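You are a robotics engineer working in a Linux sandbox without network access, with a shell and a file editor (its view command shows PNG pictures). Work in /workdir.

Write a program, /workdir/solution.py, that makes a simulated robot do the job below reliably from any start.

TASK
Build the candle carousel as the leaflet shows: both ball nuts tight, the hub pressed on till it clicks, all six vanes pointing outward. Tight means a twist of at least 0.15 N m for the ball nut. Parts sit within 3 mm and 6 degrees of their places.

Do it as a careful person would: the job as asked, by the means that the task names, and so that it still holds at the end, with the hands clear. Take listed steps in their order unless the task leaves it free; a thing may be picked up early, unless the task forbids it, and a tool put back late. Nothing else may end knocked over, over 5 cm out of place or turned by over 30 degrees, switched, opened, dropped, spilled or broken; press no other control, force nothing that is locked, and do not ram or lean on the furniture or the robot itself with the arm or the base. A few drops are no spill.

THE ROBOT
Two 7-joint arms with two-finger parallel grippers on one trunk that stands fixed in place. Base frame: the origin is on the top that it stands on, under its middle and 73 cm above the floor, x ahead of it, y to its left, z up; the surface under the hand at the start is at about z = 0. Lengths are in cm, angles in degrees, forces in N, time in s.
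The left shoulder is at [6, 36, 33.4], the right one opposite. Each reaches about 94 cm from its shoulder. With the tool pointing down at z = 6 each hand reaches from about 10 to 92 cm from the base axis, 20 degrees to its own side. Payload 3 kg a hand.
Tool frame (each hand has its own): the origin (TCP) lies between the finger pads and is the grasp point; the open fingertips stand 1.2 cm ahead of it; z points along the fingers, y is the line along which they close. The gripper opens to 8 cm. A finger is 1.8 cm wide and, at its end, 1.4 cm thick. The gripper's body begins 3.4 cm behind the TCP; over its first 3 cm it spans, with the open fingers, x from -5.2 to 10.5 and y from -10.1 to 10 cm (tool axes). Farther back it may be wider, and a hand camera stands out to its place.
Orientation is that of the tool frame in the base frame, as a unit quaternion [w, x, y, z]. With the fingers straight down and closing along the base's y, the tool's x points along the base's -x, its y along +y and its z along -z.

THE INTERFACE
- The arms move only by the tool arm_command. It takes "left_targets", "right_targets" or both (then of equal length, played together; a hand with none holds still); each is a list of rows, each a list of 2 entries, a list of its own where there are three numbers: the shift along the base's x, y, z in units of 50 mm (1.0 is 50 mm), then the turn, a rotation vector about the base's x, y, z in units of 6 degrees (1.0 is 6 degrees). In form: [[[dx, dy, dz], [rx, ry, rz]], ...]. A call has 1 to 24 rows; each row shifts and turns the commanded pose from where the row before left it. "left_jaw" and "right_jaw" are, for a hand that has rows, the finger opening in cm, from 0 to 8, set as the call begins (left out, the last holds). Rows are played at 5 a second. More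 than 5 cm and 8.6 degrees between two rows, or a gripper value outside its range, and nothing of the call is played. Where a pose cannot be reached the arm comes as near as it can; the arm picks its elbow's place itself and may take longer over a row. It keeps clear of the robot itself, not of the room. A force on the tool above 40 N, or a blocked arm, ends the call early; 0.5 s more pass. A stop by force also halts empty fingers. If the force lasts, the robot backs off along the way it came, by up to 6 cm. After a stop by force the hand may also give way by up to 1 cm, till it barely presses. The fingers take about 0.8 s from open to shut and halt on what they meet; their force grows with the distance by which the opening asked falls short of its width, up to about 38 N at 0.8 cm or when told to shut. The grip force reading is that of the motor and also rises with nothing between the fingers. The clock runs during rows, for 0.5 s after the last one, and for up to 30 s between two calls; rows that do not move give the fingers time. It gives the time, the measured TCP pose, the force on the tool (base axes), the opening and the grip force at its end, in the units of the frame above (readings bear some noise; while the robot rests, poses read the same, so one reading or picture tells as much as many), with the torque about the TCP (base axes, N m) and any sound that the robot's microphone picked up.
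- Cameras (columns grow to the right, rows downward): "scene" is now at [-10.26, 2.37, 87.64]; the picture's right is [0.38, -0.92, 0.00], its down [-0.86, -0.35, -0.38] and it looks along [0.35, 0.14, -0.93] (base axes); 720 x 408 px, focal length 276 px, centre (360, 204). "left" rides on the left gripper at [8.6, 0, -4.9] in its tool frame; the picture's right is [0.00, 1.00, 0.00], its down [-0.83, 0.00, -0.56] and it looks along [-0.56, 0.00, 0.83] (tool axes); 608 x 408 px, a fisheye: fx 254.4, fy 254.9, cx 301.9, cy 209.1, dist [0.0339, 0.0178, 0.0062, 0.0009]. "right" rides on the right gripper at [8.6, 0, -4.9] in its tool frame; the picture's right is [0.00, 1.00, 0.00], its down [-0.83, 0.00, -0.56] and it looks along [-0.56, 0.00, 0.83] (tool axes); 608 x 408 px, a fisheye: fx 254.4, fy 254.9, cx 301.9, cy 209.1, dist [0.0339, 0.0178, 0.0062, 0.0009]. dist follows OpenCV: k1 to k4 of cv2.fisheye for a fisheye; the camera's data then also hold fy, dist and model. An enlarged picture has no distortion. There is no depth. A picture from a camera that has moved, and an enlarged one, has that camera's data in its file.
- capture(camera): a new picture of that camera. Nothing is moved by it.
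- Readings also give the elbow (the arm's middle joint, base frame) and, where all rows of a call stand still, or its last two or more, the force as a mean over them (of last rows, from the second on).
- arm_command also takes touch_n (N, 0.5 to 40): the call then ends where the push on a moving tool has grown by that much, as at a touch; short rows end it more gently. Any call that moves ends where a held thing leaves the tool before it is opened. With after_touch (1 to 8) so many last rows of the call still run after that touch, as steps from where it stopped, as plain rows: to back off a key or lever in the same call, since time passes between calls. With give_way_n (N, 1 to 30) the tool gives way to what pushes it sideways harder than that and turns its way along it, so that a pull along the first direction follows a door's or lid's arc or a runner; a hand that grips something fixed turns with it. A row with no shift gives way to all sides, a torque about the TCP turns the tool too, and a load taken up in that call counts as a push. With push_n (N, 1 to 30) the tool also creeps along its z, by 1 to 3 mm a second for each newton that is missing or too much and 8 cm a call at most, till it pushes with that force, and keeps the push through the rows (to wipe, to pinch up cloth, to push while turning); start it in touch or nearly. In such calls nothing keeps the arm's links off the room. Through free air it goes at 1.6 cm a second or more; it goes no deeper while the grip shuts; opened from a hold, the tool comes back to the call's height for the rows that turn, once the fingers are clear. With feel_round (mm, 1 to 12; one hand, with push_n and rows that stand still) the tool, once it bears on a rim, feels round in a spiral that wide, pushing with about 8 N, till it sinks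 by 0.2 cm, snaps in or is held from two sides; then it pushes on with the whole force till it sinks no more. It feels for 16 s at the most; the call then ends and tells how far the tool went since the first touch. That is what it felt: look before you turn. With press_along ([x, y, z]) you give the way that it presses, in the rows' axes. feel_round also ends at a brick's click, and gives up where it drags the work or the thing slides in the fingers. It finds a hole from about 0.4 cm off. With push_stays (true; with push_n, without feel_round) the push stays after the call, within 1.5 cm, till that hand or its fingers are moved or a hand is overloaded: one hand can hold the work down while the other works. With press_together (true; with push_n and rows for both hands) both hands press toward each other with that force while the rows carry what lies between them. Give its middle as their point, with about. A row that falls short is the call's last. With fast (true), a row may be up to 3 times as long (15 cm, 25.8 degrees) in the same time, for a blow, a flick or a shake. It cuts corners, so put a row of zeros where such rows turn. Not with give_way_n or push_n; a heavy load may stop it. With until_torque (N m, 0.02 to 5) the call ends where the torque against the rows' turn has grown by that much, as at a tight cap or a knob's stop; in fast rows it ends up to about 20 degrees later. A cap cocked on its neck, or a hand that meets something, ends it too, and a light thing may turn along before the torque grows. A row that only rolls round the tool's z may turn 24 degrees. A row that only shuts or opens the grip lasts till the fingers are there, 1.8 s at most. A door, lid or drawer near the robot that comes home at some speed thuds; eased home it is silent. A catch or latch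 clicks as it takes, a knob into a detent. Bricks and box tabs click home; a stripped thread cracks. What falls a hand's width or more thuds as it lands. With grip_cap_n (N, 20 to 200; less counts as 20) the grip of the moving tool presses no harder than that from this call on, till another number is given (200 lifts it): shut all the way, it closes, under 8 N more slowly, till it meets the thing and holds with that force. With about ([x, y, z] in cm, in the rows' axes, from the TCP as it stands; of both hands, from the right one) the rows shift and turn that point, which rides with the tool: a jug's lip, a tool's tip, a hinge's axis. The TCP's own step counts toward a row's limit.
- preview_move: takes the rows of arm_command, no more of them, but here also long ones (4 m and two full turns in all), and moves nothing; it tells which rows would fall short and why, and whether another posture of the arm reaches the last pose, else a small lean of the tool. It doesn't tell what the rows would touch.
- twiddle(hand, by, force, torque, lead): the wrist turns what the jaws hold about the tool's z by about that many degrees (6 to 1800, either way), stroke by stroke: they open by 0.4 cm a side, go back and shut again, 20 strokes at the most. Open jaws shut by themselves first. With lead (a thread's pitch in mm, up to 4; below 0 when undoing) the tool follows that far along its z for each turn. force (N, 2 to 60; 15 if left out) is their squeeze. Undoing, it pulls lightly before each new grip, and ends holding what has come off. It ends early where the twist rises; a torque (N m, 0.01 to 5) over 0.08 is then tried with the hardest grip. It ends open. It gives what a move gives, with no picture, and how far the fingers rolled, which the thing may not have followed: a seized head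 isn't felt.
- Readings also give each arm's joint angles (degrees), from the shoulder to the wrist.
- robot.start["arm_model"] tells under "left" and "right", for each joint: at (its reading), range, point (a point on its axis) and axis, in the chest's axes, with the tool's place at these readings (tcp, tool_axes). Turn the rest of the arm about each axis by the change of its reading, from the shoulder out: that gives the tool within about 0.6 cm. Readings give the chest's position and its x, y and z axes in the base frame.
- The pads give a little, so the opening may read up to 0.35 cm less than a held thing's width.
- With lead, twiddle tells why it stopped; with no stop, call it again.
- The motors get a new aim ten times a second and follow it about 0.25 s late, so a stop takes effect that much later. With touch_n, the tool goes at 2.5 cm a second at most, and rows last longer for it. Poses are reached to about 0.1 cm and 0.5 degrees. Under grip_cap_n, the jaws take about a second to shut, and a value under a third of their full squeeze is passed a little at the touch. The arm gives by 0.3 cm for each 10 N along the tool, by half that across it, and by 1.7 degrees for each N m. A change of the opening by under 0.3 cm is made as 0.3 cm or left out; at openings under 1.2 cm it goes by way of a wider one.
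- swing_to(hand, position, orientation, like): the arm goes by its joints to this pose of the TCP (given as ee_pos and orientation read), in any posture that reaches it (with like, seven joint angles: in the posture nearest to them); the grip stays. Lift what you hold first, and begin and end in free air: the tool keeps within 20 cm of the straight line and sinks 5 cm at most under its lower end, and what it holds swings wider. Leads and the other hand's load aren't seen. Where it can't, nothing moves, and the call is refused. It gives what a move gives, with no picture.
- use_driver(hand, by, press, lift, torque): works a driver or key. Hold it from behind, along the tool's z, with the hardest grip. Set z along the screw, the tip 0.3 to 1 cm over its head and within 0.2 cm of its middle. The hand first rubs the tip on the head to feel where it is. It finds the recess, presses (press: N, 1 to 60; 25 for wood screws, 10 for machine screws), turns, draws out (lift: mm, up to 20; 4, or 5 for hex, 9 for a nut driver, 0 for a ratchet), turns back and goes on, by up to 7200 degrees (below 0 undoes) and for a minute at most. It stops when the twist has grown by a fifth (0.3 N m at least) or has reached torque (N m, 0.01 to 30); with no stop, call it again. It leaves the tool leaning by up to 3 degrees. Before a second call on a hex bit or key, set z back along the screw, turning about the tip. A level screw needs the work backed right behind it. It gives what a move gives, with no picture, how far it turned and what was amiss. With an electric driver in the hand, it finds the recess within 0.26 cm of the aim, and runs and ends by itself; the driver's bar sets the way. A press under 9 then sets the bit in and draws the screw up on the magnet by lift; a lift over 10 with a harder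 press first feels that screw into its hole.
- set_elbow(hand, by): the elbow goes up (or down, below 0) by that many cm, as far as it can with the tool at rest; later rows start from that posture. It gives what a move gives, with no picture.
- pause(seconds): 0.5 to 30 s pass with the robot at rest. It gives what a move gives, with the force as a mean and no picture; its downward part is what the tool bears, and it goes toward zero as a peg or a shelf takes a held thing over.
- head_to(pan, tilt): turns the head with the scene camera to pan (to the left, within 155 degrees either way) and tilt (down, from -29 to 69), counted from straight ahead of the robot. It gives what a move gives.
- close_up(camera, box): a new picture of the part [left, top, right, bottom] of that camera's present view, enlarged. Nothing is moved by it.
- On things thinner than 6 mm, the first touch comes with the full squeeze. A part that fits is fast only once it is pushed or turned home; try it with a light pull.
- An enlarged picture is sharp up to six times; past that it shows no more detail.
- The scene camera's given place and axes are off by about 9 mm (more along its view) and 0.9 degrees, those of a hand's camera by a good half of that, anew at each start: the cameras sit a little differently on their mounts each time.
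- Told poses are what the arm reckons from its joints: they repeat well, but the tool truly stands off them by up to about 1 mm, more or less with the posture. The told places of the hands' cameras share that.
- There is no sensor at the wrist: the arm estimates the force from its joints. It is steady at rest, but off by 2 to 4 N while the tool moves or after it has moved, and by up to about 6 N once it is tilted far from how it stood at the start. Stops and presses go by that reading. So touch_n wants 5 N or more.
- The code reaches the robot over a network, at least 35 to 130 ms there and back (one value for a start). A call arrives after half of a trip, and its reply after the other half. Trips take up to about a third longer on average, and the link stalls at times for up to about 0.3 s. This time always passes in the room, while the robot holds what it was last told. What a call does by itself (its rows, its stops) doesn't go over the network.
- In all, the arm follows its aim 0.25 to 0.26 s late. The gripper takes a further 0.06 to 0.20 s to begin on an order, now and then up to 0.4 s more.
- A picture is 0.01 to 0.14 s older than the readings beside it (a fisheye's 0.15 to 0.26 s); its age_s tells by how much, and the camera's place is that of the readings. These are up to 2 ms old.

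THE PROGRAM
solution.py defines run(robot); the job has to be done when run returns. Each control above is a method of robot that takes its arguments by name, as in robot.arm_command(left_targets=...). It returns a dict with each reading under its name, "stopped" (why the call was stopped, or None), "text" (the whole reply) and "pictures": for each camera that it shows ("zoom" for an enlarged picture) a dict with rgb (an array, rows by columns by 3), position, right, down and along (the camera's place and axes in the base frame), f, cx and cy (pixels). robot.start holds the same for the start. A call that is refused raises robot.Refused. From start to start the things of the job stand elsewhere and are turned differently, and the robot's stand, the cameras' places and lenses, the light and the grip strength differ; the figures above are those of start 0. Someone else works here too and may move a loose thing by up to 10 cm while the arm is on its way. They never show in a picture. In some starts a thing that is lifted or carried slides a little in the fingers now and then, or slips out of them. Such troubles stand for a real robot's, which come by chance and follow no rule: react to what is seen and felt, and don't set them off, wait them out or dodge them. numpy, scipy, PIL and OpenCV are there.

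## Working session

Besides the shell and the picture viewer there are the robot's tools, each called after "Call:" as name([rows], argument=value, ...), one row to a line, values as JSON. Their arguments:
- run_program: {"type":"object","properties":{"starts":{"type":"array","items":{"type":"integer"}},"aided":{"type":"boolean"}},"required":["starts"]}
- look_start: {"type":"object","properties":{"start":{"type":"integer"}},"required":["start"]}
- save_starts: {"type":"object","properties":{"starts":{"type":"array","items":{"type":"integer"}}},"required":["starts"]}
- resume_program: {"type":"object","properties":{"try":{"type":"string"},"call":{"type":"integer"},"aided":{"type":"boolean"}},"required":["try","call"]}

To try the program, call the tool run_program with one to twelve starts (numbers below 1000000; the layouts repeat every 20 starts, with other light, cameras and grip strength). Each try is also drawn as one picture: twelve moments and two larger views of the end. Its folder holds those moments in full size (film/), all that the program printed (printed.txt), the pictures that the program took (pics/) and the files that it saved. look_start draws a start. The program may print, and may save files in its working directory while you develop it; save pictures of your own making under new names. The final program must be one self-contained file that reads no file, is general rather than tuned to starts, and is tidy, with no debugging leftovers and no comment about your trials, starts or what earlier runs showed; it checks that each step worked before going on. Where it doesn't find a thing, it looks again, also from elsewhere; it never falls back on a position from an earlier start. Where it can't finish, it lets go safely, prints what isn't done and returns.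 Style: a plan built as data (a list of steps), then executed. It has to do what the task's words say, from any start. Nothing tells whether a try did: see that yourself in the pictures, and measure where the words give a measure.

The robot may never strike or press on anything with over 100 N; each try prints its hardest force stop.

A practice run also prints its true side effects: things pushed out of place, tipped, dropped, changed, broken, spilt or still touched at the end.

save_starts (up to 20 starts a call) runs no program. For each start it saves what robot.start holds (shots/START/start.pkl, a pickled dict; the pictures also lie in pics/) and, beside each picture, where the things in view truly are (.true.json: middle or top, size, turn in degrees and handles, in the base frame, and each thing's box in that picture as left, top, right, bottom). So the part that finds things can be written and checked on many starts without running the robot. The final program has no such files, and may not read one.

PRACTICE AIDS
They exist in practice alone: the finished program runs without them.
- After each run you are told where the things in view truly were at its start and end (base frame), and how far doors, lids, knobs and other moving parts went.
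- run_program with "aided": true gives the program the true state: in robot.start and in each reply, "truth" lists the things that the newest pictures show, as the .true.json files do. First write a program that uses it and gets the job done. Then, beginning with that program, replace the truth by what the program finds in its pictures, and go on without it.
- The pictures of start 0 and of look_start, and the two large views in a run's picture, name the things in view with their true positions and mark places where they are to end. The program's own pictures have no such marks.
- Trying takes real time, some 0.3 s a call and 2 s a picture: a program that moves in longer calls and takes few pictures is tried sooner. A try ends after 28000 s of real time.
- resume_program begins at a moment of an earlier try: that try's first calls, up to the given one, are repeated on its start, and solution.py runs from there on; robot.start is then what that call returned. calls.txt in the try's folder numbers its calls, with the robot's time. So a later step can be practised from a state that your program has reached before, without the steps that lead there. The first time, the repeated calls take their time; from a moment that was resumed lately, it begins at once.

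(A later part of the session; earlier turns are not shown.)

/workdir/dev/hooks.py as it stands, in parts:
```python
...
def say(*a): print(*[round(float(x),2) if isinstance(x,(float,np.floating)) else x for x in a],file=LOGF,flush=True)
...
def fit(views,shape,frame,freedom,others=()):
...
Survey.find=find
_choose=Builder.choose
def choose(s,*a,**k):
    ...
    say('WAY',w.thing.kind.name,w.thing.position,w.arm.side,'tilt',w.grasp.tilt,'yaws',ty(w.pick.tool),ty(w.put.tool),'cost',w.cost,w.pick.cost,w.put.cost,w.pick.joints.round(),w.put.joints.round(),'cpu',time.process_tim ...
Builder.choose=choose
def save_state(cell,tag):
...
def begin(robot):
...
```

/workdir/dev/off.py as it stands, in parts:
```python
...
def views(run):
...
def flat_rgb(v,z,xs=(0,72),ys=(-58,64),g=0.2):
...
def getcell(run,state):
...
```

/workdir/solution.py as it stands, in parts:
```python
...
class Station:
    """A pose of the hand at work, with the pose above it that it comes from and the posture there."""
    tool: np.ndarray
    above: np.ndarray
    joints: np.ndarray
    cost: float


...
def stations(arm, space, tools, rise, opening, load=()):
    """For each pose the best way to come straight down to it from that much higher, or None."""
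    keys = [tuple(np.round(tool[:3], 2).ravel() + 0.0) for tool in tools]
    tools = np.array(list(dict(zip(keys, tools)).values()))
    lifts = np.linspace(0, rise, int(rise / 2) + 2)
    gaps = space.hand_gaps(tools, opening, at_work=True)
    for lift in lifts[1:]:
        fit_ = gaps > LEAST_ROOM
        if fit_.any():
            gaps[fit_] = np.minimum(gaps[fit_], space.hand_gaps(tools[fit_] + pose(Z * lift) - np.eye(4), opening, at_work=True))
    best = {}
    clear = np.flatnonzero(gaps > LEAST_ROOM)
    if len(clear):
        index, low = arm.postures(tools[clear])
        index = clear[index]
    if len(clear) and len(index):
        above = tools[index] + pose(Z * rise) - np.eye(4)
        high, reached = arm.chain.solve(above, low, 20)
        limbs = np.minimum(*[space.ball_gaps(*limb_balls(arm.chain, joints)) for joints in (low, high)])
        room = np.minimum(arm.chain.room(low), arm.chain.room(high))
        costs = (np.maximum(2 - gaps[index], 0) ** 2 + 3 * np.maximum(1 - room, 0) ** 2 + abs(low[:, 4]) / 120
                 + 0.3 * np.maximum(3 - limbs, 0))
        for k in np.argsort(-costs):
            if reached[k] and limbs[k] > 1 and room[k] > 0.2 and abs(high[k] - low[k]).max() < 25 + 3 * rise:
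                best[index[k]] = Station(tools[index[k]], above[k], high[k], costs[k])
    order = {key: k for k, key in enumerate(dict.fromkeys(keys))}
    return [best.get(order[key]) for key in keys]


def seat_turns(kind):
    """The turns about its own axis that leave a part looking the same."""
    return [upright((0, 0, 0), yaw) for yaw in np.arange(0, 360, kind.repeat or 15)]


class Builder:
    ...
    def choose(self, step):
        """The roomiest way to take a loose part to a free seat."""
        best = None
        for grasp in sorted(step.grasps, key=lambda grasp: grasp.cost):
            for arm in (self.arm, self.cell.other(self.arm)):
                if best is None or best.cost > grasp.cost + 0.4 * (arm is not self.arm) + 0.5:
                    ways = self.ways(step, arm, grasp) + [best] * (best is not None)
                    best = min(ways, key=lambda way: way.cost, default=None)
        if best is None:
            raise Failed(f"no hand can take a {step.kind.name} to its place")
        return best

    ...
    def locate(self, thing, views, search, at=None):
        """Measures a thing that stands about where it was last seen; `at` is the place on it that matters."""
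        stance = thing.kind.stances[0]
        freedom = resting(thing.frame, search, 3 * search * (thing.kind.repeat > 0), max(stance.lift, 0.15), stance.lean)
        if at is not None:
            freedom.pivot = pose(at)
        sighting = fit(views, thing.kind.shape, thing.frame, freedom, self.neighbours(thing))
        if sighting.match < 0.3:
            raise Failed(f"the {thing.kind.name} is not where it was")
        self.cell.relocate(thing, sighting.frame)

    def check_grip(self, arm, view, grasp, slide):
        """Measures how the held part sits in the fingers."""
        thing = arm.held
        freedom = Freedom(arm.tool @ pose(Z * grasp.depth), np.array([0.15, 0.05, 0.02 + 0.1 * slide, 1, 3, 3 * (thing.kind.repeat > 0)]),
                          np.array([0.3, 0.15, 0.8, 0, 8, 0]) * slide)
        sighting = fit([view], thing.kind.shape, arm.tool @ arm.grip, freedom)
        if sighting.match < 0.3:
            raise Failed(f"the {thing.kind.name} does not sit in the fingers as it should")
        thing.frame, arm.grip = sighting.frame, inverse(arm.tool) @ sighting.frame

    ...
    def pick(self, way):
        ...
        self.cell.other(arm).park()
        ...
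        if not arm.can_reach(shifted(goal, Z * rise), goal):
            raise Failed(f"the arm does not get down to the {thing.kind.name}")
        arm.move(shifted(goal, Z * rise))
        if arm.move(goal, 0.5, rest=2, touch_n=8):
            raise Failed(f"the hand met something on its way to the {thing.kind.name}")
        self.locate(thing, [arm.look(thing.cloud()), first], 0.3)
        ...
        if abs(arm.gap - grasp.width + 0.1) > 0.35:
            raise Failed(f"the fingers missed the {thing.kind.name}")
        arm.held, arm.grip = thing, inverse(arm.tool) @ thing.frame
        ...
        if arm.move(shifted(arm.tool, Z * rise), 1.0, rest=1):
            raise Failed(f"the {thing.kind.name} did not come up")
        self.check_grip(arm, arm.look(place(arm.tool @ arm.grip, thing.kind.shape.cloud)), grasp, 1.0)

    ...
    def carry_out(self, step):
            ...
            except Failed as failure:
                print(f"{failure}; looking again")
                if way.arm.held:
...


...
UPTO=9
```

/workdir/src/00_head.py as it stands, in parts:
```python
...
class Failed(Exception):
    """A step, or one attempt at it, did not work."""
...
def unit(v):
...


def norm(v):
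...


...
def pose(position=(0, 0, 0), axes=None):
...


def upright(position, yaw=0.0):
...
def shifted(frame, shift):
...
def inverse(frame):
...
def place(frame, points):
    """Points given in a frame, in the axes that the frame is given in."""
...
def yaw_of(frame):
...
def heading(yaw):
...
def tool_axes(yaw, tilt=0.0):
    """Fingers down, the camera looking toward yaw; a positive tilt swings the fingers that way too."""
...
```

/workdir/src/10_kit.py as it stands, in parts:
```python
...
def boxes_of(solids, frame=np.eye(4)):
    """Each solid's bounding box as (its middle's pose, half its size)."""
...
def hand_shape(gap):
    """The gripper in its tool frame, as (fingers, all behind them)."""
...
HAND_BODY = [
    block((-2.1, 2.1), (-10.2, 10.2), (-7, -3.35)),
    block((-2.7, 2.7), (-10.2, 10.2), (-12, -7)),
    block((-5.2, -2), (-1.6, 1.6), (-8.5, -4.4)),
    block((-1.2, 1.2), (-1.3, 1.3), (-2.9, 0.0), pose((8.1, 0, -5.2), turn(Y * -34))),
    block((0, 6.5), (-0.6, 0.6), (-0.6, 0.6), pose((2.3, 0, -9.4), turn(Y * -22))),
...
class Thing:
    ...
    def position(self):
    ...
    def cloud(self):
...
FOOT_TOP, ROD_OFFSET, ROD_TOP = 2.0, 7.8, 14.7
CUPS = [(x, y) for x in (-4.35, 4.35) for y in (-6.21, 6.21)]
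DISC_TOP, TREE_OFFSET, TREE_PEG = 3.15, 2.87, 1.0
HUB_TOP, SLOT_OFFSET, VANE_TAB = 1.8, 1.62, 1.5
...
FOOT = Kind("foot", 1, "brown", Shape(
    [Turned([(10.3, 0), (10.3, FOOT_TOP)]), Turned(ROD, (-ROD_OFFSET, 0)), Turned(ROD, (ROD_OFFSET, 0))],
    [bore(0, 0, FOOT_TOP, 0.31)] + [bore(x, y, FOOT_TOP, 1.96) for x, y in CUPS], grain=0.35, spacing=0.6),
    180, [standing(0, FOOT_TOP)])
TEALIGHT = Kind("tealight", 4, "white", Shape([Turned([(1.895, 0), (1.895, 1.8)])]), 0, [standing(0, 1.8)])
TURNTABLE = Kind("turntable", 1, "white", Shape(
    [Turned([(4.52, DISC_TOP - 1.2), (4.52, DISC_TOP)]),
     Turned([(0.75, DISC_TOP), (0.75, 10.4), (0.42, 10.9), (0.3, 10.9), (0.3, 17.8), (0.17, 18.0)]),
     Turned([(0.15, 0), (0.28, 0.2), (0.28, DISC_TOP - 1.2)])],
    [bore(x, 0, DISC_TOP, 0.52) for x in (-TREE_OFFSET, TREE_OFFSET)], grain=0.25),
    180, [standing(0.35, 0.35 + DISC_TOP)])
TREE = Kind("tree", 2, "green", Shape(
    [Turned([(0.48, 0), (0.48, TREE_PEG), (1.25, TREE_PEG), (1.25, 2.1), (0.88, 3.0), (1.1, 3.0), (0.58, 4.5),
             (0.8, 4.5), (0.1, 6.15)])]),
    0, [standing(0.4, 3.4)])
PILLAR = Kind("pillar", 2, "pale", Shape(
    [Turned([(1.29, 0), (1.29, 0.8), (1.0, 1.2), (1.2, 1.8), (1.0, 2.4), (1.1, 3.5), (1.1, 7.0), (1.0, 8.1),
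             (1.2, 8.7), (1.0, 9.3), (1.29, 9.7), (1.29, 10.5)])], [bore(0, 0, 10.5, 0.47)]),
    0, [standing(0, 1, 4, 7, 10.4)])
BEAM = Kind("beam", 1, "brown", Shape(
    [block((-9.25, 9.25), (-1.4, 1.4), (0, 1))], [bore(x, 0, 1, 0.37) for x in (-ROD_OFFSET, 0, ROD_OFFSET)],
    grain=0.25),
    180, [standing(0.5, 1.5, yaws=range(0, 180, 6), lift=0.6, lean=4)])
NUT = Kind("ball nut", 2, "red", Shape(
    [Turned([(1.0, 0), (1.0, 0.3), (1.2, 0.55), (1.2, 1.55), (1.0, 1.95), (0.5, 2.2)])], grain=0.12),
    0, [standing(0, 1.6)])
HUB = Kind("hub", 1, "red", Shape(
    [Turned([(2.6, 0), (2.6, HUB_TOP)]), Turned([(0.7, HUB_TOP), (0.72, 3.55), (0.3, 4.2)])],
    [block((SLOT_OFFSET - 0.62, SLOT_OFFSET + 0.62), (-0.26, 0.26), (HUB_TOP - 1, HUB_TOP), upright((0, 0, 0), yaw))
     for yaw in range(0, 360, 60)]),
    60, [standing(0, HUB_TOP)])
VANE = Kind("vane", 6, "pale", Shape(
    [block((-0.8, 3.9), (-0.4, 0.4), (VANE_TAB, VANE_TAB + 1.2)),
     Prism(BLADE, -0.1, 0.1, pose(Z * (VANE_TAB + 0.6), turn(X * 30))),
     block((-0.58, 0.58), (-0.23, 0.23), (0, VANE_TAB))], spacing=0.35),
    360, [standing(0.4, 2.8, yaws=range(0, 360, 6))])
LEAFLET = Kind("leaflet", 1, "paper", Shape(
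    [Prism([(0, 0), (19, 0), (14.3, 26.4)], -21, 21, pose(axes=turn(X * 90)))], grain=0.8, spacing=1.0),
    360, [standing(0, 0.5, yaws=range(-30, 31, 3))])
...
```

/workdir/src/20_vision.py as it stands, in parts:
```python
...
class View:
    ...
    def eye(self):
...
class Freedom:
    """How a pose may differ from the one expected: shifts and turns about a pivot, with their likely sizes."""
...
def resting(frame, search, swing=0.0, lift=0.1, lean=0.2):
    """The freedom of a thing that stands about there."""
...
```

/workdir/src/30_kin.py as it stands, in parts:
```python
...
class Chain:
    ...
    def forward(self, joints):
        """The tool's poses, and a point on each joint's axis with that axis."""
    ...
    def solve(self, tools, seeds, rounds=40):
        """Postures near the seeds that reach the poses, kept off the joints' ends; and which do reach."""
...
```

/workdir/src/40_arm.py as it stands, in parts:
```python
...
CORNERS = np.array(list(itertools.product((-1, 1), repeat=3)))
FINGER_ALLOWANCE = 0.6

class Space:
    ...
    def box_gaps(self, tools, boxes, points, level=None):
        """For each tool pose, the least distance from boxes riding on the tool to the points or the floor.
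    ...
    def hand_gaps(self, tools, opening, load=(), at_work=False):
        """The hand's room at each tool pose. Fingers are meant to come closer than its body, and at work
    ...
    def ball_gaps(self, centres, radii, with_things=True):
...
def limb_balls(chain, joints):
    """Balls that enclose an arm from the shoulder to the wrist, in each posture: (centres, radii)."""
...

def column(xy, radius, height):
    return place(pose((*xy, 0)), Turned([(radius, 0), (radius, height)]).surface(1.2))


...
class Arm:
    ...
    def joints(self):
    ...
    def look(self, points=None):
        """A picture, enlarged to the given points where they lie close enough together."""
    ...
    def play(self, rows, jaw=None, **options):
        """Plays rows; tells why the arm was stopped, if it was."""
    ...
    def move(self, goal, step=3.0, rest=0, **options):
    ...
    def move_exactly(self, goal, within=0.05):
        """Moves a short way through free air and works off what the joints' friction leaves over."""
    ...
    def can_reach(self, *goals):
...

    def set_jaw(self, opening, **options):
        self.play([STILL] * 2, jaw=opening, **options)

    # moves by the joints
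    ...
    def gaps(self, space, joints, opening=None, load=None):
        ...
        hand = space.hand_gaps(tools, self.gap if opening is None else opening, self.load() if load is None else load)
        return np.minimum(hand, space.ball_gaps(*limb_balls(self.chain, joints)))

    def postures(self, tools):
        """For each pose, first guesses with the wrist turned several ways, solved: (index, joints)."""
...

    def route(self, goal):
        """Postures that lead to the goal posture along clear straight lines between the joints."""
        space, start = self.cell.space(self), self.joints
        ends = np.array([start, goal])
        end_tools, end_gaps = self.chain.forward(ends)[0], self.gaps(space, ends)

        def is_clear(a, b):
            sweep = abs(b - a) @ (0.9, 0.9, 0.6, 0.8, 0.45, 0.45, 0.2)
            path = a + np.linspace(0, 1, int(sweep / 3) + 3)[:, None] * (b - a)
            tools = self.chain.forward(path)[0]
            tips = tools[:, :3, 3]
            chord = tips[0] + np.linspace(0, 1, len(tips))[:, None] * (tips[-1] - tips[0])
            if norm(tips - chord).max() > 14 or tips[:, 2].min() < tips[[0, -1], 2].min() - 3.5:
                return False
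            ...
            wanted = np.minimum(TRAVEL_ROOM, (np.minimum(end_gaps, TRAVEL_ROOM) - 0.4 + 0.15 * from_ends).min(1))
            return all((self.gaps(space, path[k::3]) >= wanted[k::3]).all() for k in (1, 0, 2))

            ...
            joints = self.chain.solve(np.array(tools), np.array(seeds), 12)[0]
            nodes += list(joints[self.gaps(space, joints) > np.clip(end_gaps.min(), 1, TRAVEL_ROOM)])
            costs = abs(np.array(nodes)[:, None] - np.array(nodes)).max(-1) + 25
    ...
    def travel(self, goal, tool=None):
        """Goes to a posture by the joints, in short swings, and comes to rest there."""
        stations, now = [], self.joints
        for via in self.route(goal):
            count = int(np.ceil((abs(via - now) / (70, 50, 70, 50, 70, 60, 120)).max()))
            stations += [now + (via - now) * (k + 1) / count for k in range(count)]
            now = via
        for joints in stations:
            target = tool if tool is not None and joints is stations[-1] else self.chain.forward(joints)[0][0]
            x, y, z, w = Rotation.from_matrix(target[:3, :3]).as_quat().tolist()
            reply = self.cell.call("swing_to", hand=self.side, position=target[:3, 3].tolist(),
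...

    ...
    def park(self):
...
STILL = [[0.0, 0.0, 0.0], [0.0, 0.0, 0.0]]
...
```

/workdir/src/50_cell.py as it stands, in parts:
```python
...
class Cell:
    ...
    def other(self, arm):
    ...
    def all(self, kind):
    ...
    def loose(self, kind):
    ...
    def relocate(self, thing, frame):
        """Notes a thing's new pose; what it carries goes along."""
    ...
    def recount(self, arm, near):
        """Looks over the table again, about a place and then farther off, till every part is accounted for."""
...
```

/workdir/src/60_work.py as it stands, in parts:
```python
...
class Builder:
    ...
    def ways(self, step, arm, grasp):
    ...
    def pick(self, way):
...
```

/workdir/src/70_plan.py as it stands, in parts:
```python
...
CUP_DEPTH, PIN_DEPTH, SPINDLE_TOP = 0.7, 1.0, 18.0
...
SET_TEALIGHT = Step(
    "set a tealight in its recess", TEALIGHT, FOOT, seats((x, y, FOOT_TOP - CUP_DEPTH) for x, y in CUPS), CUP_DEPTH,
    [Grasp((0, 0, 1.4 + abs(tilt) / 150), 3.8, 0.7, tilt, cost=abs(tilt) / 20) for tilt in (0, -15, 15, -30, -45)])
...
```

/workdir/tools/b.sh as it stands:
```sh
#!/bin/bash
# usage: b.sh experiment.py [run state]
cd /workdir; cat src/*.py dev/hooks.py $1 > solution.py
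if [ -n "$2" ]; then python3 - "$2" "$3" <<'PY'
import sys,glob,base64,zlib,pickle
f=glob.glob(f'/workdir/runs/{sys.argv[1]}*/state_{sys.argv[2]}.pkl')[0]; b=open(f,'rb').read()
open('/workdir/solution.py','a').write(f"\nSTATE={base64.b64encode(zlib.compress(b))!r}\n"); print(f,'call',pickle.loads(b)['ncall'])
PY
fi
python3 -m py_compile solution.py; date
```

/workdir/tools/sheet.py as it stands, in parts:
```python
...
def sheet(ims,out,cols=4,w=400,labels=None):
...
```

```bash
cd /workdir; python3 - <<'E'
import re
s=open('src/40_arm.py').read()
s=s.replace('''        return np.minimum(hand, space.ball_gaps(*limb_balls(self.chain, joints)))
''','''        return np.minimum(hand, space.ball_gaps(*limb_balls(self.chain, joints)) + LIMB_ALLOWANCE)
''')
s=s.replace('FINGER_ALLOWANCE = 0.6','FINGER_ALLOWANCE, LIMB_ALLOWANCE = 0.6, 1.2')
s=s.replace('''    def route(self, goal):
        """Postures that lead to the goal posture along clear straight lines between the joints."""
        space, start = self.cell.space(self), self.joints
        ends = np.array([start, goal])
        end_tools, end_gaps = self.chain.forward(ends)[0], self.gaps(space, ends)
''','''    def route(self, space, start, goal, *hand):
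        """Postures that lead from one posture to another along clear straight lines between the joints."""
        ends = np.array([start, goal])
        end_tools, end_gaps = self.chain.forward(ends)[0], self.gaps(space, ends, *hand)
''')
s=s.replace("self.gaps(space, path[k::3]) >=","self.gaps(space, path[k::3], *hand) >=")
s=s.replace("joints[self.gaps(space, joints) > np.clip","joints[self.gaps(space, joints, *hand) > np.clip")
s=s.replace("for via in self.route(goal):","for via in self.route(self.cell.space(self), now, goal):")
s=s.replace('''    def set_jaw(self, opening, **options):
        self.play([STILL] * 2, jaw=opening, **options)
''','''    def set_jaw(self, opening):
        self.play([STILL] * 2, jaw=opening)
''')
open('src/40_arm.py','w').write(s)
s=open('src/10_kit.py').read()
s=s.replace("(0.3, 17.8), (0.17, 18.0)]","(0.3, SPINDLE_TOP - 0.2), (0.17, SPINDLE_TOP)]")
s=s.replace("DISC_TOP, TREE_OFFSET, TREE_PEG = 3.15, 2.87, 1.0","DISC_TOP, SPINDLE_TOP, TREE_OFFSET, TREE_PEG = 3.15, 17.9, 2.87, 1.0")
open('src/10_kit.py','w').write(s)
E
cat > /tmp/t.py <<'E'
exec(open('/workdir/dev/off.py').read())
cell=getcell('015_start3',3); b=Builder(cell)
for t in cell.things: print(t.kind.name,t.position.round(1),round(yaw_of(t.frame)),end='; ')
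print()
for arm in cell.arms:
  for g in SET_TEALIGHT.grasps:
    W=sorted(b.ways(SET_TEALIGHT,arm,g),key=lambda w:w.cost)
    print(arm.side,g.tilt,len(W),[(round(w.cost,2),round(w.pick.cost,2),w.pick.joints.round()) for w in W[:1]])
E
python3 /tmp/t.py
```

```text
foot [31.5  5.3 -0.1] 84; leaflet [52.3  2.4  0.1] 2; turntable [ 42.5 -12.9   0.4] 1; tree [ 39.  -22.6   0.3] 0; tree [ 39.  -28.1   0.4] 0; hub [ 48.7 -26.8  -0. ] 5; beam [42.1 30.4  0. ] 98; vane [24.5 43.8  0.4] -90; vane [29.7 43.8  0.4] -90; vane [29.7 29.8  0.4] -90; vane [34.9 43.8  0.4] -90; vane [24.5 29.8  0.4] -90; vane [34.9 29.8  0.4] -90; pillar [ 33.6 -10.8   0. ] 0; pillar [ 28.9 -15.8  -0. ] 0; tealight [37.3  0.3  1.2] 144; tealight [24.8  1.4  1.1] -21; tealight [38.2  9.   1.2] 9; tealight [ 22.1 -30.4   0. ] 0; ball nut [ 29.  -22.9  -0.1] 0; ball nut [ 33.4 -29.7  -0.1] 0; 
left 0 0 []
left -15 7 [(np.float64(3.55), np.float64(2.09), array([  30.,   60.,   49.,  100.,  -52.,   36., -198.]))]
left 15 0 []
left -30 60 [(np.float64(2.52), np.float64(0.5), array([63., 52.,  9., 82., 25., 60., 54.]))]
left -45 14 [(np.float64(4.44), np.float64(0.84), array([62., 58.,  5., 72., 37., 75., 48.]))]
right 0 100 [(np.float64(2.52), np.float64(1.56), array([  30.,    8.,  -25.,  167., -149.,   -7.,  -11.]))]
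right -15 28 [(np.float64(3.01), np.float64(1.29), array([ -40.,   25.,   54.,  159.,  151.,  -20., -108.]))]
right 15 64 [(np.float64(3.0), np.float64(1.3), array([  74.,   25.,  -52.,  158., -151.,  -21.,  -66.]))]
right -30 8 [(np.float64(6.03), np.float64(3.41), array([ -17.,   27.,    3.,  153., -151.,  -29., -178.]))]
right -45 42 [(np.float64(3.77), np.float64(0.18), array([ -8.,   8.,  19., 165.,   7.,  52.,   5.]))]
```

```bash
cd /workdir; cat > /tmp/t.py <<'E'
exec(open('/workdir/dev/off.py').read())
cell=getcell('015_start3',3); b=Builder(cell)
arm=cell.right
W=sorted(b.ways(SET_TEALIGHT,arm,SET_TEALIGHT.grasps[0]),key=lambda w:w.cost); w=W[0]
sp=cell.space(arm,parked=True); print(arm.joints)
t=time.time()
try: print(arm.route(sp,arm.joints,w.pick.joints,5.2,[]))
except Failed as e: print(e)
print(time.time()-t)
for h in range(0,30,4):
    j,ok=arm.chain.solve(np.array([shifted(w.pick.above,Z*h)]),w.pick.joints); print(h,ok,j.round(),sp.hand_gaps(arm.chain.forward(j)[0],5.2),sp.ball_gaps(*limb_balls(arm.chain,j)))
path=w.pick.joints+np.linspace(0,1,12)[:,None]*(arm.joints-w.pick.joints)
T=arm.chain.forward(path)[0]
print(np.c_[T[:,:3,3],sp.hand_gaps(T,5.2),sp.ball_gaps(*limb_balls(arm.chain,path))])
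E
python3 /tmp/t.py
```

```text
[ -4.8 -38.6  -0.2 123.7  -0.2  94.9  -4.8]
there is no clear way for the arm
6.603931427001953
0 [ True] [[  30.    8.  -25.  167. -150.   -7.  -10.]] [3.] [14.84]
4 [False] [[  52.   -1.  -33.  164. -163.  -16.   36.]] [0.3] [16.18]
8 [False] [[ -21.  -13.   33.  167. -163.  -25.   11.]] [2.94] [16.92]
12 [False] [[ -19.  -22.   29.  166. -161.  -32.    8.]] [3.] [13.85]
16 [False] [[ -17.  -29.   25.  164. -163.  -32.    8.]] [3.] [12.31]
20 [False] [[ -16.  -36.   22.  159. -163.  -32.    9.]] [3.] [11.47]
24 [False] [[ -17.  -41.   20.  153. -163.  -32.    9.]] [3.] [10.76]
28 [False] [[ -17.  -45.   17.  146. -163.  -32.   10.]] [3.] [10.65]
[[ 22.12 -30.43   5.61   3.    14.77]
 [ 32.03 -29.28   7.05   3.    15.03]
 [ 41.13 -30.27  10.85   3.    13.85]
 [ 48.33 -33.1   16.32   3.    12.9 ]
 [ 52.97 -37.1   22.58   3.    12.18]
 [ 54.92 -41.38  28.8    3.    11.73]
 [ 54.54 -45.06  34.37   3.    11.53]
 [ 52.47 -47.4   39.06   3.    11.61]
 [ 49.46 -47.96  42.98   3.    11.51]
 [ 46.07 -46.61  46.5    3.    10.23]
 [ 42.58 -43.5   50.07   3.     9.71]
 [ 38.94 -38.99  54.04   3.    10.03]]
```

```bash
cd /workdir; python3 - <<'E'
s=open('src/40_arm.py').read()
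s=s.replace('''        def is_clear(a, b):
            sweep = abs(b - a) @ (0.9, 0.9, 0.6, 0.8, 0.45, 0.45, 0.2)
''','''        def is_clear(a, b):
            stops = swings(a, b)
            return all(swing_is_clear(*pair) for pair in zip([a] + stops, stops))

        def swing_is_clear(a, b):
            sweep = abs(b - a) @ (0.9, 0.9, 0.6, 0.8, 0.45, 0.45, 0.2)
''')
s=s.replace('''        stations, now = [], self.joints
        for via in self.route(self.cell.space(self), now, goal):
            count = int(np.ceil((abs(via - now) / (70, 50, 70, 50, 70, 60, 120)).max()))
            stations += [now + (via - now) * (k + 1) / count for k in range(count)]
            now = via
        for joints in stations:
            target = tool if tool is not None and joints is stations[-1] else self.chain.forward(joints)[0][0]
''','''        stops = [self.joints]
        for via in self.route(self.cell.space(self), self.joints, goal):
            stops += swings(stops[-1], via)
        for joints in stops[1:]:
            target = tool if tool is not None and joints is stops[-1] else self.chain.forward(joints)[0][0]
''')
s=s.replace('''def column(xy, radius, height):''','''def swings(start, goal):
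    """The postures at which a long move by the joints is broken into short ones."""
    count = max(1, int(np.ceil((abs(goal - start) / (70, 50, 70, 50, 70, 60, 120)).max())))
    return [start + (goal - start) * (k + 1) / count for k in range(count)]


def column(xy, radius, height):''')
open('src/40_arm.py','w').write(s)
E
python3 /tmp/t.py | head -4
cat > src/60_work.py <<'E'


# ---------------------------------------------------------------------------- choosing how to do a step

@dataclass(eq=False)
class Grasp:
    """Ways to hold a part: the pads close on the upright line through a point of its own frame,
    and the fingertips reach down to that point."""
    point: tuple
    width: float
    tilt: float = 0.0
    yaws: tuple = tuple(range(0, 360, 15))
    cost: float = 0.0
    play: float = 1.4

    @property
    def opening(self):
        return self.width + self.play

    def tool(self, yaw):
        axes = tool_axes(yaw, self.tilt)
        height = abs(axes[2]) @ (0.9, 0, 1.2)
        return pose(self.point + Z * height - 0.3 * axes[:, 2] * (X + Y), axes)


@dataclass(eq=False)
class Step:
    """Puts one part in one of its free seats, which are poses in the carrier's frame. The part goes down
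    by `entry` from where it first meets its seat; `finish` names what takes it home from there."""
    text: str
    kind: Kind
    carrier: Kind
    seats: list
    entry: float
    grasps: list
    finish: str = "rest"
    over_spindle: bool = False

    @property
    def approach(self):
        return SPINDLE_LEVEL - self.seats[0][2, 3] if self.over_spindle else self.entry


@dataclass(eq=False)
class Station:
    """A pose of the hand at work, with the pose above it that it comes from and the posture there."""
    tool: np.ndarray
    above: np.ndarray
    joints: np.ndarray
    cost: float


@dataclass(eq=False)
class Way:
    arm: "Arm"
    thing: Thing
    grasp: Grasp
    yaw: float
    seat: np.ndarray
    pick: Station
    put: Station
    cost: float

    @property
    def hold(self):
        return self.grasp.tool(self.yaw)

    @property
    def rise(self):
        return clearing(self.thing.kind, self.grasp)


LEAST_ROOM = 0.6


def clearing(kind, grasp):
    """How far the hand has to rise to be well clear of the part."""
    return max(3.5, kind.top - grasp.point[2] + 1.5)


def stations(arm, space, tools, rise, opening):
    """For each pose the best way to come straight down to it from that much higher, or None."""
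    keys = [tuple(np.round(tool[:3], 2).ravel() + 0.0) for tool in tools]
    tools = np.array(list(dict(zip(keys, tools)).values()))
    gaps = np.full(len(tools), 3.0)
    for lift in np.linspace(0, rise, int(rise / 2) + 2):
        clear = np.flatnonzero(gaps > LEAST_ROOM)
        if len(clear):
            gaps[clear] = np.minimum(gaps[clear], space.hand_gaps(raised(tools[clear], lift), opening, at_work=True))
    best, clear = {}, np.flatnonzero(gaps > LEAST_ROOM)
    index, low = arm.postures(tools[clear]) if len(clear) else ([], [])
    if len(index):
        index = clear[index]
        above = raised(tools[index], rise)
        high, reached = arm.chain.solve(above, low, 20)
        limbs = np.minimum(*[space.ball_gaps(*limb_balls(arm.chain, joints)) for joints in (low, high)])
        room = np.minimum(arm.chain.room(low), arm.chain.room(high))
        costs = (np.maximum(2 - gaps[index], 0) ** 2 + 3 * np.maximum(1 - room, 0) ** 2 + abs(low[:, 4]) / 120
                 + 0.3 * np.maximum(3 - limbs, 0))
        for k in np.argsort(-costs):
            if reached[k] and limbs[k] > 1 and room[k] > 0.2 and abs(high[k] - low[k]).max() < 25 + 3 * rise:
                best[index[k]] = Station(tools[index[k]], above[k], high[k], costs[k])
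    order = {key: k for k, key in enumerate(dict.fromkeys(keys))}
    return [best.get(order[key]) for key in keys]


def raised(frames, height):
    return frames + pose(Z * height) - np.eye(4)


def seat_turns(kind):
    """The turns about its own axis that leave a part looking the same."""
    return [upright((0, 0, 0), yaw) for yaw in np.arange(0, 360, kind.repeat or 15)]


class Planner:
    def __init__(self, cell):
        self.cell, self.arm, self.shunned = cell, cell.left, []

    def free_seats(self, step):
        carrier = self.cell.all(step.carrier)[0]
        taken = [thing for thing in self.cell.all(step.kind) if thing.carrier]
        return [seat for seat in step.seats
                if all(norm(thing.position - (carrier.frame @ seat)[:3, 3]) > 0.9 for thing in taken)]

    def ways(self, step, arm, grasp):
        carrier, picks = self.cell.all(step.carrier)[0], []
        seats = [seat @ spin for seat in self.free_seats(step) for spin in seat_turns(step.kind)]
        holds = [grasp.tool(yaw) for yaw in grasp.yaws]
        for thing in self.cell.loose(step.kind):
            found = stations(arm, self.cell.space(arm, [thing], parked=True), [thing.frame @ hold for hold in holds],
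                             clearing(step.kind, grasp), grasp.opening)
            picks += [(thing, yaw, hold, pick) for yaw, hold, pick in zip(grasp.yaws, holds, found) if pick]
        pairs = [(*pick, seat) for pick in picks for seat in seats]
        if not pairs:
            return []
        puts = stations(arm, self.cell.space(arm, parked=True), [carrier.frame @ pair[4] @ pair[2] for pair in pairs],
                        step.approach + 2, grasp.width + RELEASE_PLAY)
        return [Way(arm, thing, grasp, yaw, seat, pick, put,
                    self.first_cost(arm, grasp) + pick.cost + put.cost + abs(pick.joints - put.joints).max() / 300)
                for (thing, yaw, _, pick, seat), put in zip(pairs, puts) if put]

    def first_cost(self, arm, grasp):
        return grasp.cost + 0.4 * (arm is not self.arm)

    def merit(self, way):
        """A way's cost, with a surcharge for each like it that has failed."""
        alike = [arm is way.arm and abs(joints - station.joints).max() < 20
                 for arm, joints in self.shunned for station in (way.pick, way.put)]
        return way.cost + 2 * sum(alike)

    def passable(self, way):
        arm, load = way.arm, boxes_of(way.thing.kind.shape.solids, inverse(way.hold))
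        legs = [(self.cell.space(arm, parked=True), arm.joints, way.pick.joints, way.grasp.opening, []),
                (self.cell.space(arm, [way.thing], parked=True), way.pick.joints, way.put.joints, way.grasp.width, load)]
        for leg in legs:
            try:
                arm.route(*leg)
            except Failed:
                self.shunned.append((arm, leg[2]))
                return False
        return True

    def choose(self, step):
        """The roomiest way to take a loose part to a free seat."""
        untried = sorted(itertools.product(self.cell.arms, step.grasps), key=lambda pair: self.first_cost(*pair))
        ways = []
        for _ in range(8):
            while untried and (not ways or min(map(self.merit, ways)) > self.first_cost(*untried[0]) + 0.5):
                ways += self.ways(step, *untried.pop(0))
            if ways:
                way = min(ways, key=self.merit)
                if self.passable(way):
                    self.arm = way.arm
                    return way
        raise Failed(f"no hand can take a {step.kind.name} to its place")


RELEASE_PLAY = 0.8


# ---------------------------------------------------------------------------- doing a step

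class Builder:
    def __init__(self, cell):
        self.cell, self.planner = cell, Planner(cell)

    # seeing

    def neighbours(self, thing):
        return [other for other in self.cell.things
                if other is not thing and norm(other.position[:2] - thing.position[:2]) < 22 and other.kind is not LEAFLET]

    def locate(self, thing, views, search, at=None):
        """Measures a thing that stands about where it was last seen; `at` is the place on it that matters."""
        stance = thing.kind.stances[0]
        freedom = resting(thing.frame, search, 3 * search * (thing.kind.repeat > 0), max(stance.lift, 0.15), stance.lean)
        if thing.carrier and thing.kind in (TURNTABLE, HUB):
            freedom.spread[3:], freedom.search[5] = (1, 1, 20 * search), 20 * search
        if at is not None and not thing.carrier:
            freedom.pivot = pose(at)
        sighting = fit(views, thing.kind.shape, thing.frame, freedom, self.neighbours(thing))
        if sighting.match < 0.3:
            raise Failed(f"the {thing.kind.name} is not where it was")
        self.cell.relocate(thing, sighting.frame)

    def check_grip(self, arm, view, slide):
        """Measures how the held part sits in the fingers; it may have slid down or swung between the pads."""
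        thing, across = arm.held, unit(arm.tool[:3, 1] * (X + Y))
        pivot = pose(place(arm.tool, Z * 0.4), np.column_stack([np.cross(across, Z), across, Z]))
        freedom = Freedom(pivot, np.array([0.1, 0.05, 0.02 + 0.1 * slide, 1, 3, 3 * (thing.kind.repeat > 0)]),
                          np.array([0.3, 0.15, 0.8, 0, 8, 0]) * slide)
        sighting = fit([view], thing.kind.shape, arm.tool @ arm.grip, freedom)
        if sighting.match < 0.3:
            raise Failed(f"the {thing.kind.name} does not sit in the fingers as it should")
        thing.frame, arm.grip = sighting.frame, inverse(arm.tool) @ sighting.frame

    def held_points(self, arm):
        return place(arm.tool @ arm.grip, arm.held.kind.shape.cloud)

    # handling

    def pick(self, way):
        arm, thing, grasp = way.arm, way.thing, way.grasp
        self.cell.other(arm).park()
        arm.set_jaw(grasp.opening)
        arm.travel(way.pick.joints, way.pick.above)
        first = arm.look()
        self.locate(thing, [first], 1.0)
        goal = thing.frame @ way.hold
        if not arm.can_reach(raised(goal, way.rise), goal):
            raise Failed(f"the arm does not get down to the {thing.kind.name}")
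        arm.move(raised(goal, way.rise))
        if arm.move(raised(goal, 0.2), 0.5, rest=2, touch_n=8):
            raise Failed(f"the hand met something on its way to the {thing.kind.name}")
        self.locate(thing, [arm.look(thing.cloud()), first], 0.3)
        arm.move_exactly(thing.frame @ way.hold, 0.09)
        arm.set_jaw(0)
        if abs(arm.gap - grasp.width + 0.1) > 0.35:
            raise Failed(f"the fingers missed the {thing.kind.name}")
        arm.held, arm.grip = thing, inverse(arm.tool) @ thing.frame
        arm.grip = shifted(arm.grip, -Y * place(arm.grip, grasp.point)[1])
        if arm.move(raised(arm.tool, way.rise), 1.0, rest=1):
            raise Failed(f"the {thing.kind.name} did not come up")
        self.check_grip(arm, arm.look(self.held_points(arm)), 1.0)

    def aim(self, arm, target, mouth, frame, first):
        """Brings the held part to just over the pose that `frame()` gives, measuring it and the target again."""
        arm.move(raised(frame(), 0.5) @ inverse(arm.grip), 1.0, rest=2)
        view = arm.look(np.vstack([self.held_points(arm), mouth + CORNERS * (3, 3, 0)]))
        self.check_grip(arm, view, 0.2)
        self.locate(target, [view, first], 0.3, mouth)
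        arm.move_exactly(raised(frame(), 0.25) @ inverse(arm.grip))

    def lower(self, arm, frame, step, force):
        """Lowers the held part toward a pose till it bears; tells how far it is still above it."""
        arm.move(frame @ inverse(arm.grip), step, touch_n=force)
        arm.held.frame = arm.tool @ arm.grip
        return arm.held.position[2] - frame[2, 3]

    def put(self, step, way):
        arm, thing, carrier = way.arm, way.thing, self.cell.all(step.carrier)[0]

        def seat(height=0.0):
            frame = carrier.frame @ way.seat
            return shifted(frame, frame[:3, 2] * height)

        arm.travel(way.put.joints, way.put.above)
        first = arm.look()
        self.check_grip(arm, first, 1.0)
        self.locate(carrier, [first], 1.0, seat(step.entry)[:3, 3])
        if step.over_spindle:
            turntable = self.cell.all(TURNTABLE)[0]
            self.locate(turntable, [first], 0.3)

            def on_spindle(height=0.0):
                return pose(place(turntable.frame, Z * (SPINDLE_TOP + height)), seat()[:3, :3])

            self.aim(arm, turntable, on_spindle()[:3, 3], on_spindle, first)
            if self.lower(arm, on_spindle(-1.2), 0.1, 7) > 0.4:
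                raise Failed(f"the {thing.kind.name} did not go over the spindle")
        self.aim(arm, carrier, seat(step.entry)[:3, 3], lambda: seat(step.entry), first)
        getattr(self, step.finish)(step, arm, seat)
        arm.set_jaw(way.grasp.width + RELEASE_PLAY)
        arm.held, thing.carrier = None, carrier
        arm.move(raised(arm.tool, way.rise), 1.5, rest=2)
        self.locate(thing, [arm.look(thing.cloud())], 0.3)

    def rest(self, step, arm, seat):
        if self.lower(arm, seat(step.entry - 0.5), 0.1, 7) > 0.25:
            raise Failed(f"the {step.kind.name} did not go in")
        for force in (10, 14, 18):
            if step.entry > 2:
                self.lower(arm, seat(0.6), 0.25, force)
            short = self.lower(arm, seat(-0.25), 0.1, force) - 0.25
            if short < 0.25:
                return
        raise Failed(f"the {step.kind.name} stopped {short:.1f} cm short of its seat")

    def carry_out(self, step):
        for attempt in range(4):
            way = self.planner.choose(step)
            try:
                self.pick(way)
            except Failed as failure:
                print(f"{failure}; looking again")
                if way.arm.held:
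                    raise
                way.arm.set_jaw(way.grasp.opening)
                self.planner.shunned.append((way.arm, way.pick.joints))
                self.cell.things.remove(way.thing)
                self.cell.recount(way.arm, way.thing.position)
                continue
            return self.put(step, way)
        raise Failed(f"no {step.kind.name} could be picked up")
E
cat > src/70_plan.py <<'E'


# ---------------------------------------------------------------------------- the plan

def seats(places, yaw=0.0):
    return [upright(at, yaw) for at in places]


CUP_DEPTH, PIN_DEPTH = 0.7, 1.45
SPINDLE_LEVEL = FOOT_TOP - PIN_DEPTH + SPINDLE_TOP
BEAM_LEVEL = FOOT_TOP + PILLAR.top
NUT_LEVEL = BEAM_LEVEL + BEAM.top
HUB_BORE = 1.2
RODS = (-ROD_OFFSET, ROD_OFFSET)

SET_TEALIGHT = Step(
    "set a tealight in its recess", TEALIGHT, FOOT, seats((x, y, FOOT_TOP - CUP_DEPTH) for x, y in CUPS), CUP_DEPTH,
    [Grasp((0, 0, 1.0), 3.8, tilt, cost=abs(tilt) / 20) for tilt in (0, -15, 15, -30, -45)])
SET_TURNTABLE = Step(
    "stand the turntable's pin in the foot", TURNTABLE, FOOT, seats([(0, 0, FOOT_TOP - PIN_DEPTH)], 90), PIN_DEPTH,
    [Grasp((0, 0, 15.1), 0.6, play=2.4)])
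SET_TREE = Step(
    "stand a tree in the turntable", TREE, TURNTABLE,
    seats((x, 0, DISC_TOP - TREE_PEG) for x in (-TREE_OFFSET, TREE_OFFSET)), TREE_PEG,
    [Grasp((0, 0, 1.25), 2.5, tilt, cost=cost) for tilt, cost in ((-45, 0), (-35, 0.2), (-55, 0.2))])
SET_PILLAR = Step(
    "slide a pillar over a rod", PILLAR, FOOT, seats((x, 0, FOOT_TOP) for x in RODS), ROD_TOP - FOOT_TOP,
    [Grasp((0, 0, 9.2), 2.58, tilt, cost=abs(tilt) / 15) for tilt in (0, -15, 15, -30)])
SET_BEAM = Step(
    "lay the beam over the spindle and the rods", BEAM, FOOT, seats([(0, 0, BEAM_LEVEL)]), ROD_TOP - BEAM_LEVEL,
    [Grasp((x, 0, 0.2), 2.8, tilt, (yaw,), abs(tilt) / 15) for x, yaw in ((4.2, 0), (-4.2, 180)) for tilt in (0, -15, -30)],
    over_spindle=True)
SCREW_NUT = Step(
    "screw a ball nut tight", NUT, FOOT, seats((x, 0, NUT_LEVEL) for x in RODS), ROD_TOP - NUT_LEVEL,
    [Grasp((0, 0, 0.9), 2.4)], "screw")
PRESS_HUB = Step(
    "press the hub on the spindle", HUB, TURNTABLE, seats([(0, 0, SPINDLE_TOP - HUB_BORE)]), HUB_BORE,
    [Grasp((0, 0, 0.3), 5.2, tilt, cost=abs(tilt) / 10) for tilt in (0, -15, 15)], "press")
SET_VANE = Step(
    "plug a vane into the hub", VANE, HUB,
    [upright(heading(yaw) * SLOT_OFFSET + Z * (HUB_TOP - VANE_TAB), yaw) for yaw in np.arange(0, 360, 60.0)], VANE_TAB,
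    [Grasp((1.6, 0, VANE_TAB + 0.25), 0.8, tilt, (0, 180), abs(tilt) / 20, 1.2) for tilt in (0, -15, 15, -30, -45)])

PLAN = ([SET_TEALIGHT] * 4 + [SET_TURNTABLE] + [SET_TREE] * 2 + [SET_PILLAR] * 2 + [SET_BEAM] + [SCREW_NUT] * 2
        + [PRESS_HUB] + [SET_VANE] * 6)
E
sed -i 's/_choose=Builder.choose/_choose=Planner.choose/; s/^Builder.choose=choose/Planner.choose=choose/' dev/hooks.py
cat > dev/e9.py <<'E'

def run(robot):
    cell=begin(robot); b=Builder(cell)
    try:
        for k,step in list(enumerate(PLAN))[FROM:UPTO]:
            b.carry_out(step); save_state(cell,k+1)
    except Exception as e:
        say(traceback.format_exc()); print('FAILED',e)
E
(cat dev/e9.py; echo "FROM,UPTO=5,10") > /tmp/e.py; tools/b.sh /tmp/e.py 015_start3 5
cat > /tmp/t.py <<'E'
exec(open('/workdir/dev/off.py').read())
cell=getcell('015_start3',5); p=Planner(cell)
ty=lambda T: round(np.degrees(np.arctan2(-T[0,1],T[1,1])))
for step in PLAN[5:]:
    t=time.time(); w=p.choose(step)
    print(w.thing.kind.name,w.thing.position,w.arm.side,'tilt',w.grasp.tilt,w.yaw,'yaws',ty(w.pick.tool),ty(w.put.tool),'cost',np.array([w.cost,w.pick.cost,w.put.cost]),w.pick.joints.round(),w.put.joints.round(),round(time.time()-t,1),len(p.shunned))
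    c=cell.all(step.carrier)[0]; w.thing.frame=c.frame@w.seat; w.thing.carrier=c
    cell.reading[w.arm.side+'_joint angles']=w.put.joints
E
python3 /tmp/t.py
```

```text
[ -4.8 -38.6  -0.2 123.7  -0.2  94.9  -4.8]
[array([  33.08,  -29.16,  -11.95,  155.64, -163.  ,  -32.  ,   48.05]), array([  30.27,    7.99,  -25.19,  167.15, -148.95,   -6.55,  -10.59])]
0.7981734275817871
0 [ True] [[  30.    8.  -25.  167. -150.   -7.  -10.]] [3.] [14.84]
/workdir/runs/015_start3/state_5.pkl call 186
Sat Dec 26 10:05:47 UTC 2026
tree [ 39.   -28.15   0.37] right tilt -55 285 yaws -75 -21 cost [2.71 0.99 0.98] [-12.  12.   4. 151.  57.  62.  18.] [ 33.  33.   7. 117.  46.  70.  29.] 2.6 0
tree [ 38.99 -22.59   0.34] right tilt -55 300 yaws -60 159 cost [3.45 1.65 1.21] [ -3.  15.   4. 145.  52.  65.  19.] [ 81.  25.  -3. 132. -66.  60. -27.] 1.8 0
pillar [ 33.61 -10.78   0.03] right tilt 0 150 yaws 150 144 cost [0.99 0.   0.9 ] [  44.   -6.   -1.  161.   -0.   26. -107.] [ 54. -18.  -0. 148.   0.  50. -90.] 1.8 0
pillar [ 28.93 -15.84  -0.  ] left tilt 0 345 yaws -15 54 cost [1.53 0.   0.96] [ 66.  19.  -0. 124.  -0.  37.  51.] [ 41. -31.   0. 159.   0.  52.  95.] 1.6 0Traceback (most recent call last):
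  File "/tmp/t.py", line 5, in <module>
    t=time.time(); w=p.choose(step)
                     ~~~~~~~~^^^^^^
  File "/workdir/src/60_work.py", line 176, in choose
    raise Failed(f"no hand can take a {step.kind.name} to its place")
Failed: no hand can take a beam to its place
```

```bash
cd /workdir; cat > /tmp/t.py <<'E'
exec(open('/workdir/dev/off.py').read())
cell=getcell('015_start3',5); p=Planner(cell)
step=SET_BEAM; beam=cell.all(BEAM)[0]; foot=cell.all(FOOT)[0]
for arm in cell.arms:
  for g in step.grasps[::3]:
    h=g.tool(g.yaws[0]); sp=cell.space(arm,[beam],parked=True)
    T=beam.frame@h
    print(arm.side,g.point,'pick',sp.hand_gaps(T[None],g.opening,at_work=True),arm.postures(T[None])[1].round())
    for spin in seat_turns(BEAM):
        T=foot.frame@step.seats[0]@spin@h
        print('  put',T[:3,3],[sp.hand_gaps(raised(T[None],l),3.6,at_work=True).round(1)[0] for l in (0,2,4,6,8)],[round(sp.box_gaps(T[None],[b],sp.points)[0],1) for b in boxes_of(HAND_BODY)])
E
python3 /tmp/t.py | sed 's/np.float64//g'
```

```text
left (4.2, 0, 0.2) pick [0.31] [[   8.   21.   -5.  164.   -2.  -12.  104.]
 [  25.   27.  -34.  155.  -71.  -16. -195.]
 [   8.   28.  -12.  137. -149.  -10. -114.]
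 [   5.   28.    6.  137.  149.  -10.  -42.]]
  put [31.99  9.53 13.86] [(1.8), (2.0), (3.0), (3.0), (3.0)] [(1.8), (2.7), (3.0), (3.0), (3.0), (3.0), (3.0)]
  put [31.09  1.18 13.85] [(1.8), (2.0), (3.0), (3.0), (3.0)] [(1.8), (2.7), (3.0), (3.0), (3.0), (3.0), (3.0)]
left (-4.2, 0, 0.2) pick [0.54] [[ 27.  23. -14. 159. -21.  -8. -47.]
 [ 27.  23. -18. 157. -39.  -8. -32.]
 [ 24.  22.  -4. 159.  12.  -8. -73.]]
  put [31.09  1.18 13.85] [(1.8), (2.0), (3.0), (3.0), (3.0)] [(1.8), (2.7), (3.0), (3.0), (3.0), (3.0), (3.0)]
  put [31.99  9.53 13.86] [(1.8), (2.0), (3.0), (3.0), (3.0)] [(1.8), (2.7), (3.0), (3.0), (3.0), (3.0), (3.0)]
right (4.2, 0, 0.2) pick [0.31] [[ 66.  70.  -2.  55.  -5.  51. -30.]
 [ 64.  70.   1.  55.  -9.  51. -29.]
 [ 67.  70.  -5.  55.  -2.  51. -31.]]
  put [31.99  9.53 13.86] [(1.8), (2.0), (3.0), (3.0), (3.0)] [(1.8), (2.7), (3.0), (3.0), (3.0), (3.0), (3.0)]
  put [31.09  1.18 13.85] [(1.8), (2.0), (3.0), (3.0), (3.0)] [(1.8), (2.7), (3.0), (3.0), (3.0), (3.0), (3.0)]
right (-4.2, 0, 0.2) pick [0.54] [[  46.   56.   17.   83.  -31.   41. -199.]
 [  99.   72.  -52.   81.   58.   51.  116.]
 [  47.   56.   17.   84.  -30.   40. -200.]]
  put [31.09  1.18 13.85] [(1.8), (2.0), (3.0), (3.0), (3.0)] [(1.8), (2.7), (3.0), (3.0), (3.0), (3.0), (3.0)]
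  put [31.99  9.53 13.86] [(1.8), (2.0), (3.0), (3.0), (3.0)] [(1.8), (2.7), (3.0), (3.0), (3.0), (3.0), (3.0)]
```

```bash
cd /workdir; cat > /tmp/t.py <<'E'
exec(open('/workdir/dev/off.py').read())
cell=getcell('015_start3',5); p=Planner(cell)
step=SET_BEAM; beam=cell.all(BEAM)[0]; foot=cell.all(FOOT)[0]; arm=cell.left
for g in step.grasps[::3]:
    h=g.tool(g.yaws[0]); sp=cell.space(arm,[beam],parked=True)
    T=beam.frame@h
    print(T[:3,3],[round(sp.box_gaps(T[None],[b],sp.points)[0],1) for b in boxes_of(HAND_BODY+hand_shape(g.opening)[0])])
S=cell.stands; print(place(inverse(beam.frame),S[norm(S[:,:2]-beam.position[:2])<10]).round(1)[:,:2].tolist()[-40:])
ims=[]
for run in ('015_start3','015_start4','011_start1','011_start5'):
    V=[v for v in views(run) if v.dist is not None][:12]
    v=min(V,key=lambda v:norm(v.eye[:2]-(38,32))); ims.append(flat_rgb(v,0.5,(30,56),(16,46),0.08))
sheet(ims,'/tmp/a.png',4,300,list('abcd'))
E
python3 /tmp/t.py | sed 's/np.float64//g'
```

```text
[41.3  34.51  1.4 ] [(0.3), (3.0), (3.0), (3.0), (3.0), (3.0), (3.0), (-0.2), (0.9), (0.5), (0.5), (1.2), (2.5)]
[42.52 26.2   1.42] [(0.5), (3.0), (3.0), (3.0), (3.0), (3.0), (3.0), (0.1), (1.1), (2.4), (-0.2), (1.5), (1.6)]
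[[-3.6, -5.1], [-3.1, -5.1], [-2.6, -5.2], [-2.2, -5.3], [-1.7, -5.4], [-1.2, -5.4], [-0.7, -5.5], [-0.2, -5.6], [0.3, -5.6], [0.8, -5.7], [1.3, -5.8], [1.8, -5.9], [2.3, -5.9], [2.8, -6.0], [3.3, -6.1], [3.8, -6.2], [4.3, -6.2], [4.8, -6.3], [5.3, -6.4], [-4.2, -5.5], [-3.7, -5.6], [-3.2, -5.6], [-2.7, -5.7], [-2.2, -5.8], [-1.7, -5.9], [-1.2, -5.9], [-0.7, -6.0], [-0.2, -6.1], [0.2, -6.1], [0.7, -6.2], [1.2, -6.3], [1.7, -6.4], [2.2, -6.4], [2.7, -6.5], [3.2, -6.6], [3.7, -6.6], [4.2, -6.7], [4.7, -6.8], [5.2, -6.9], [-3.8, -6.1]]
```

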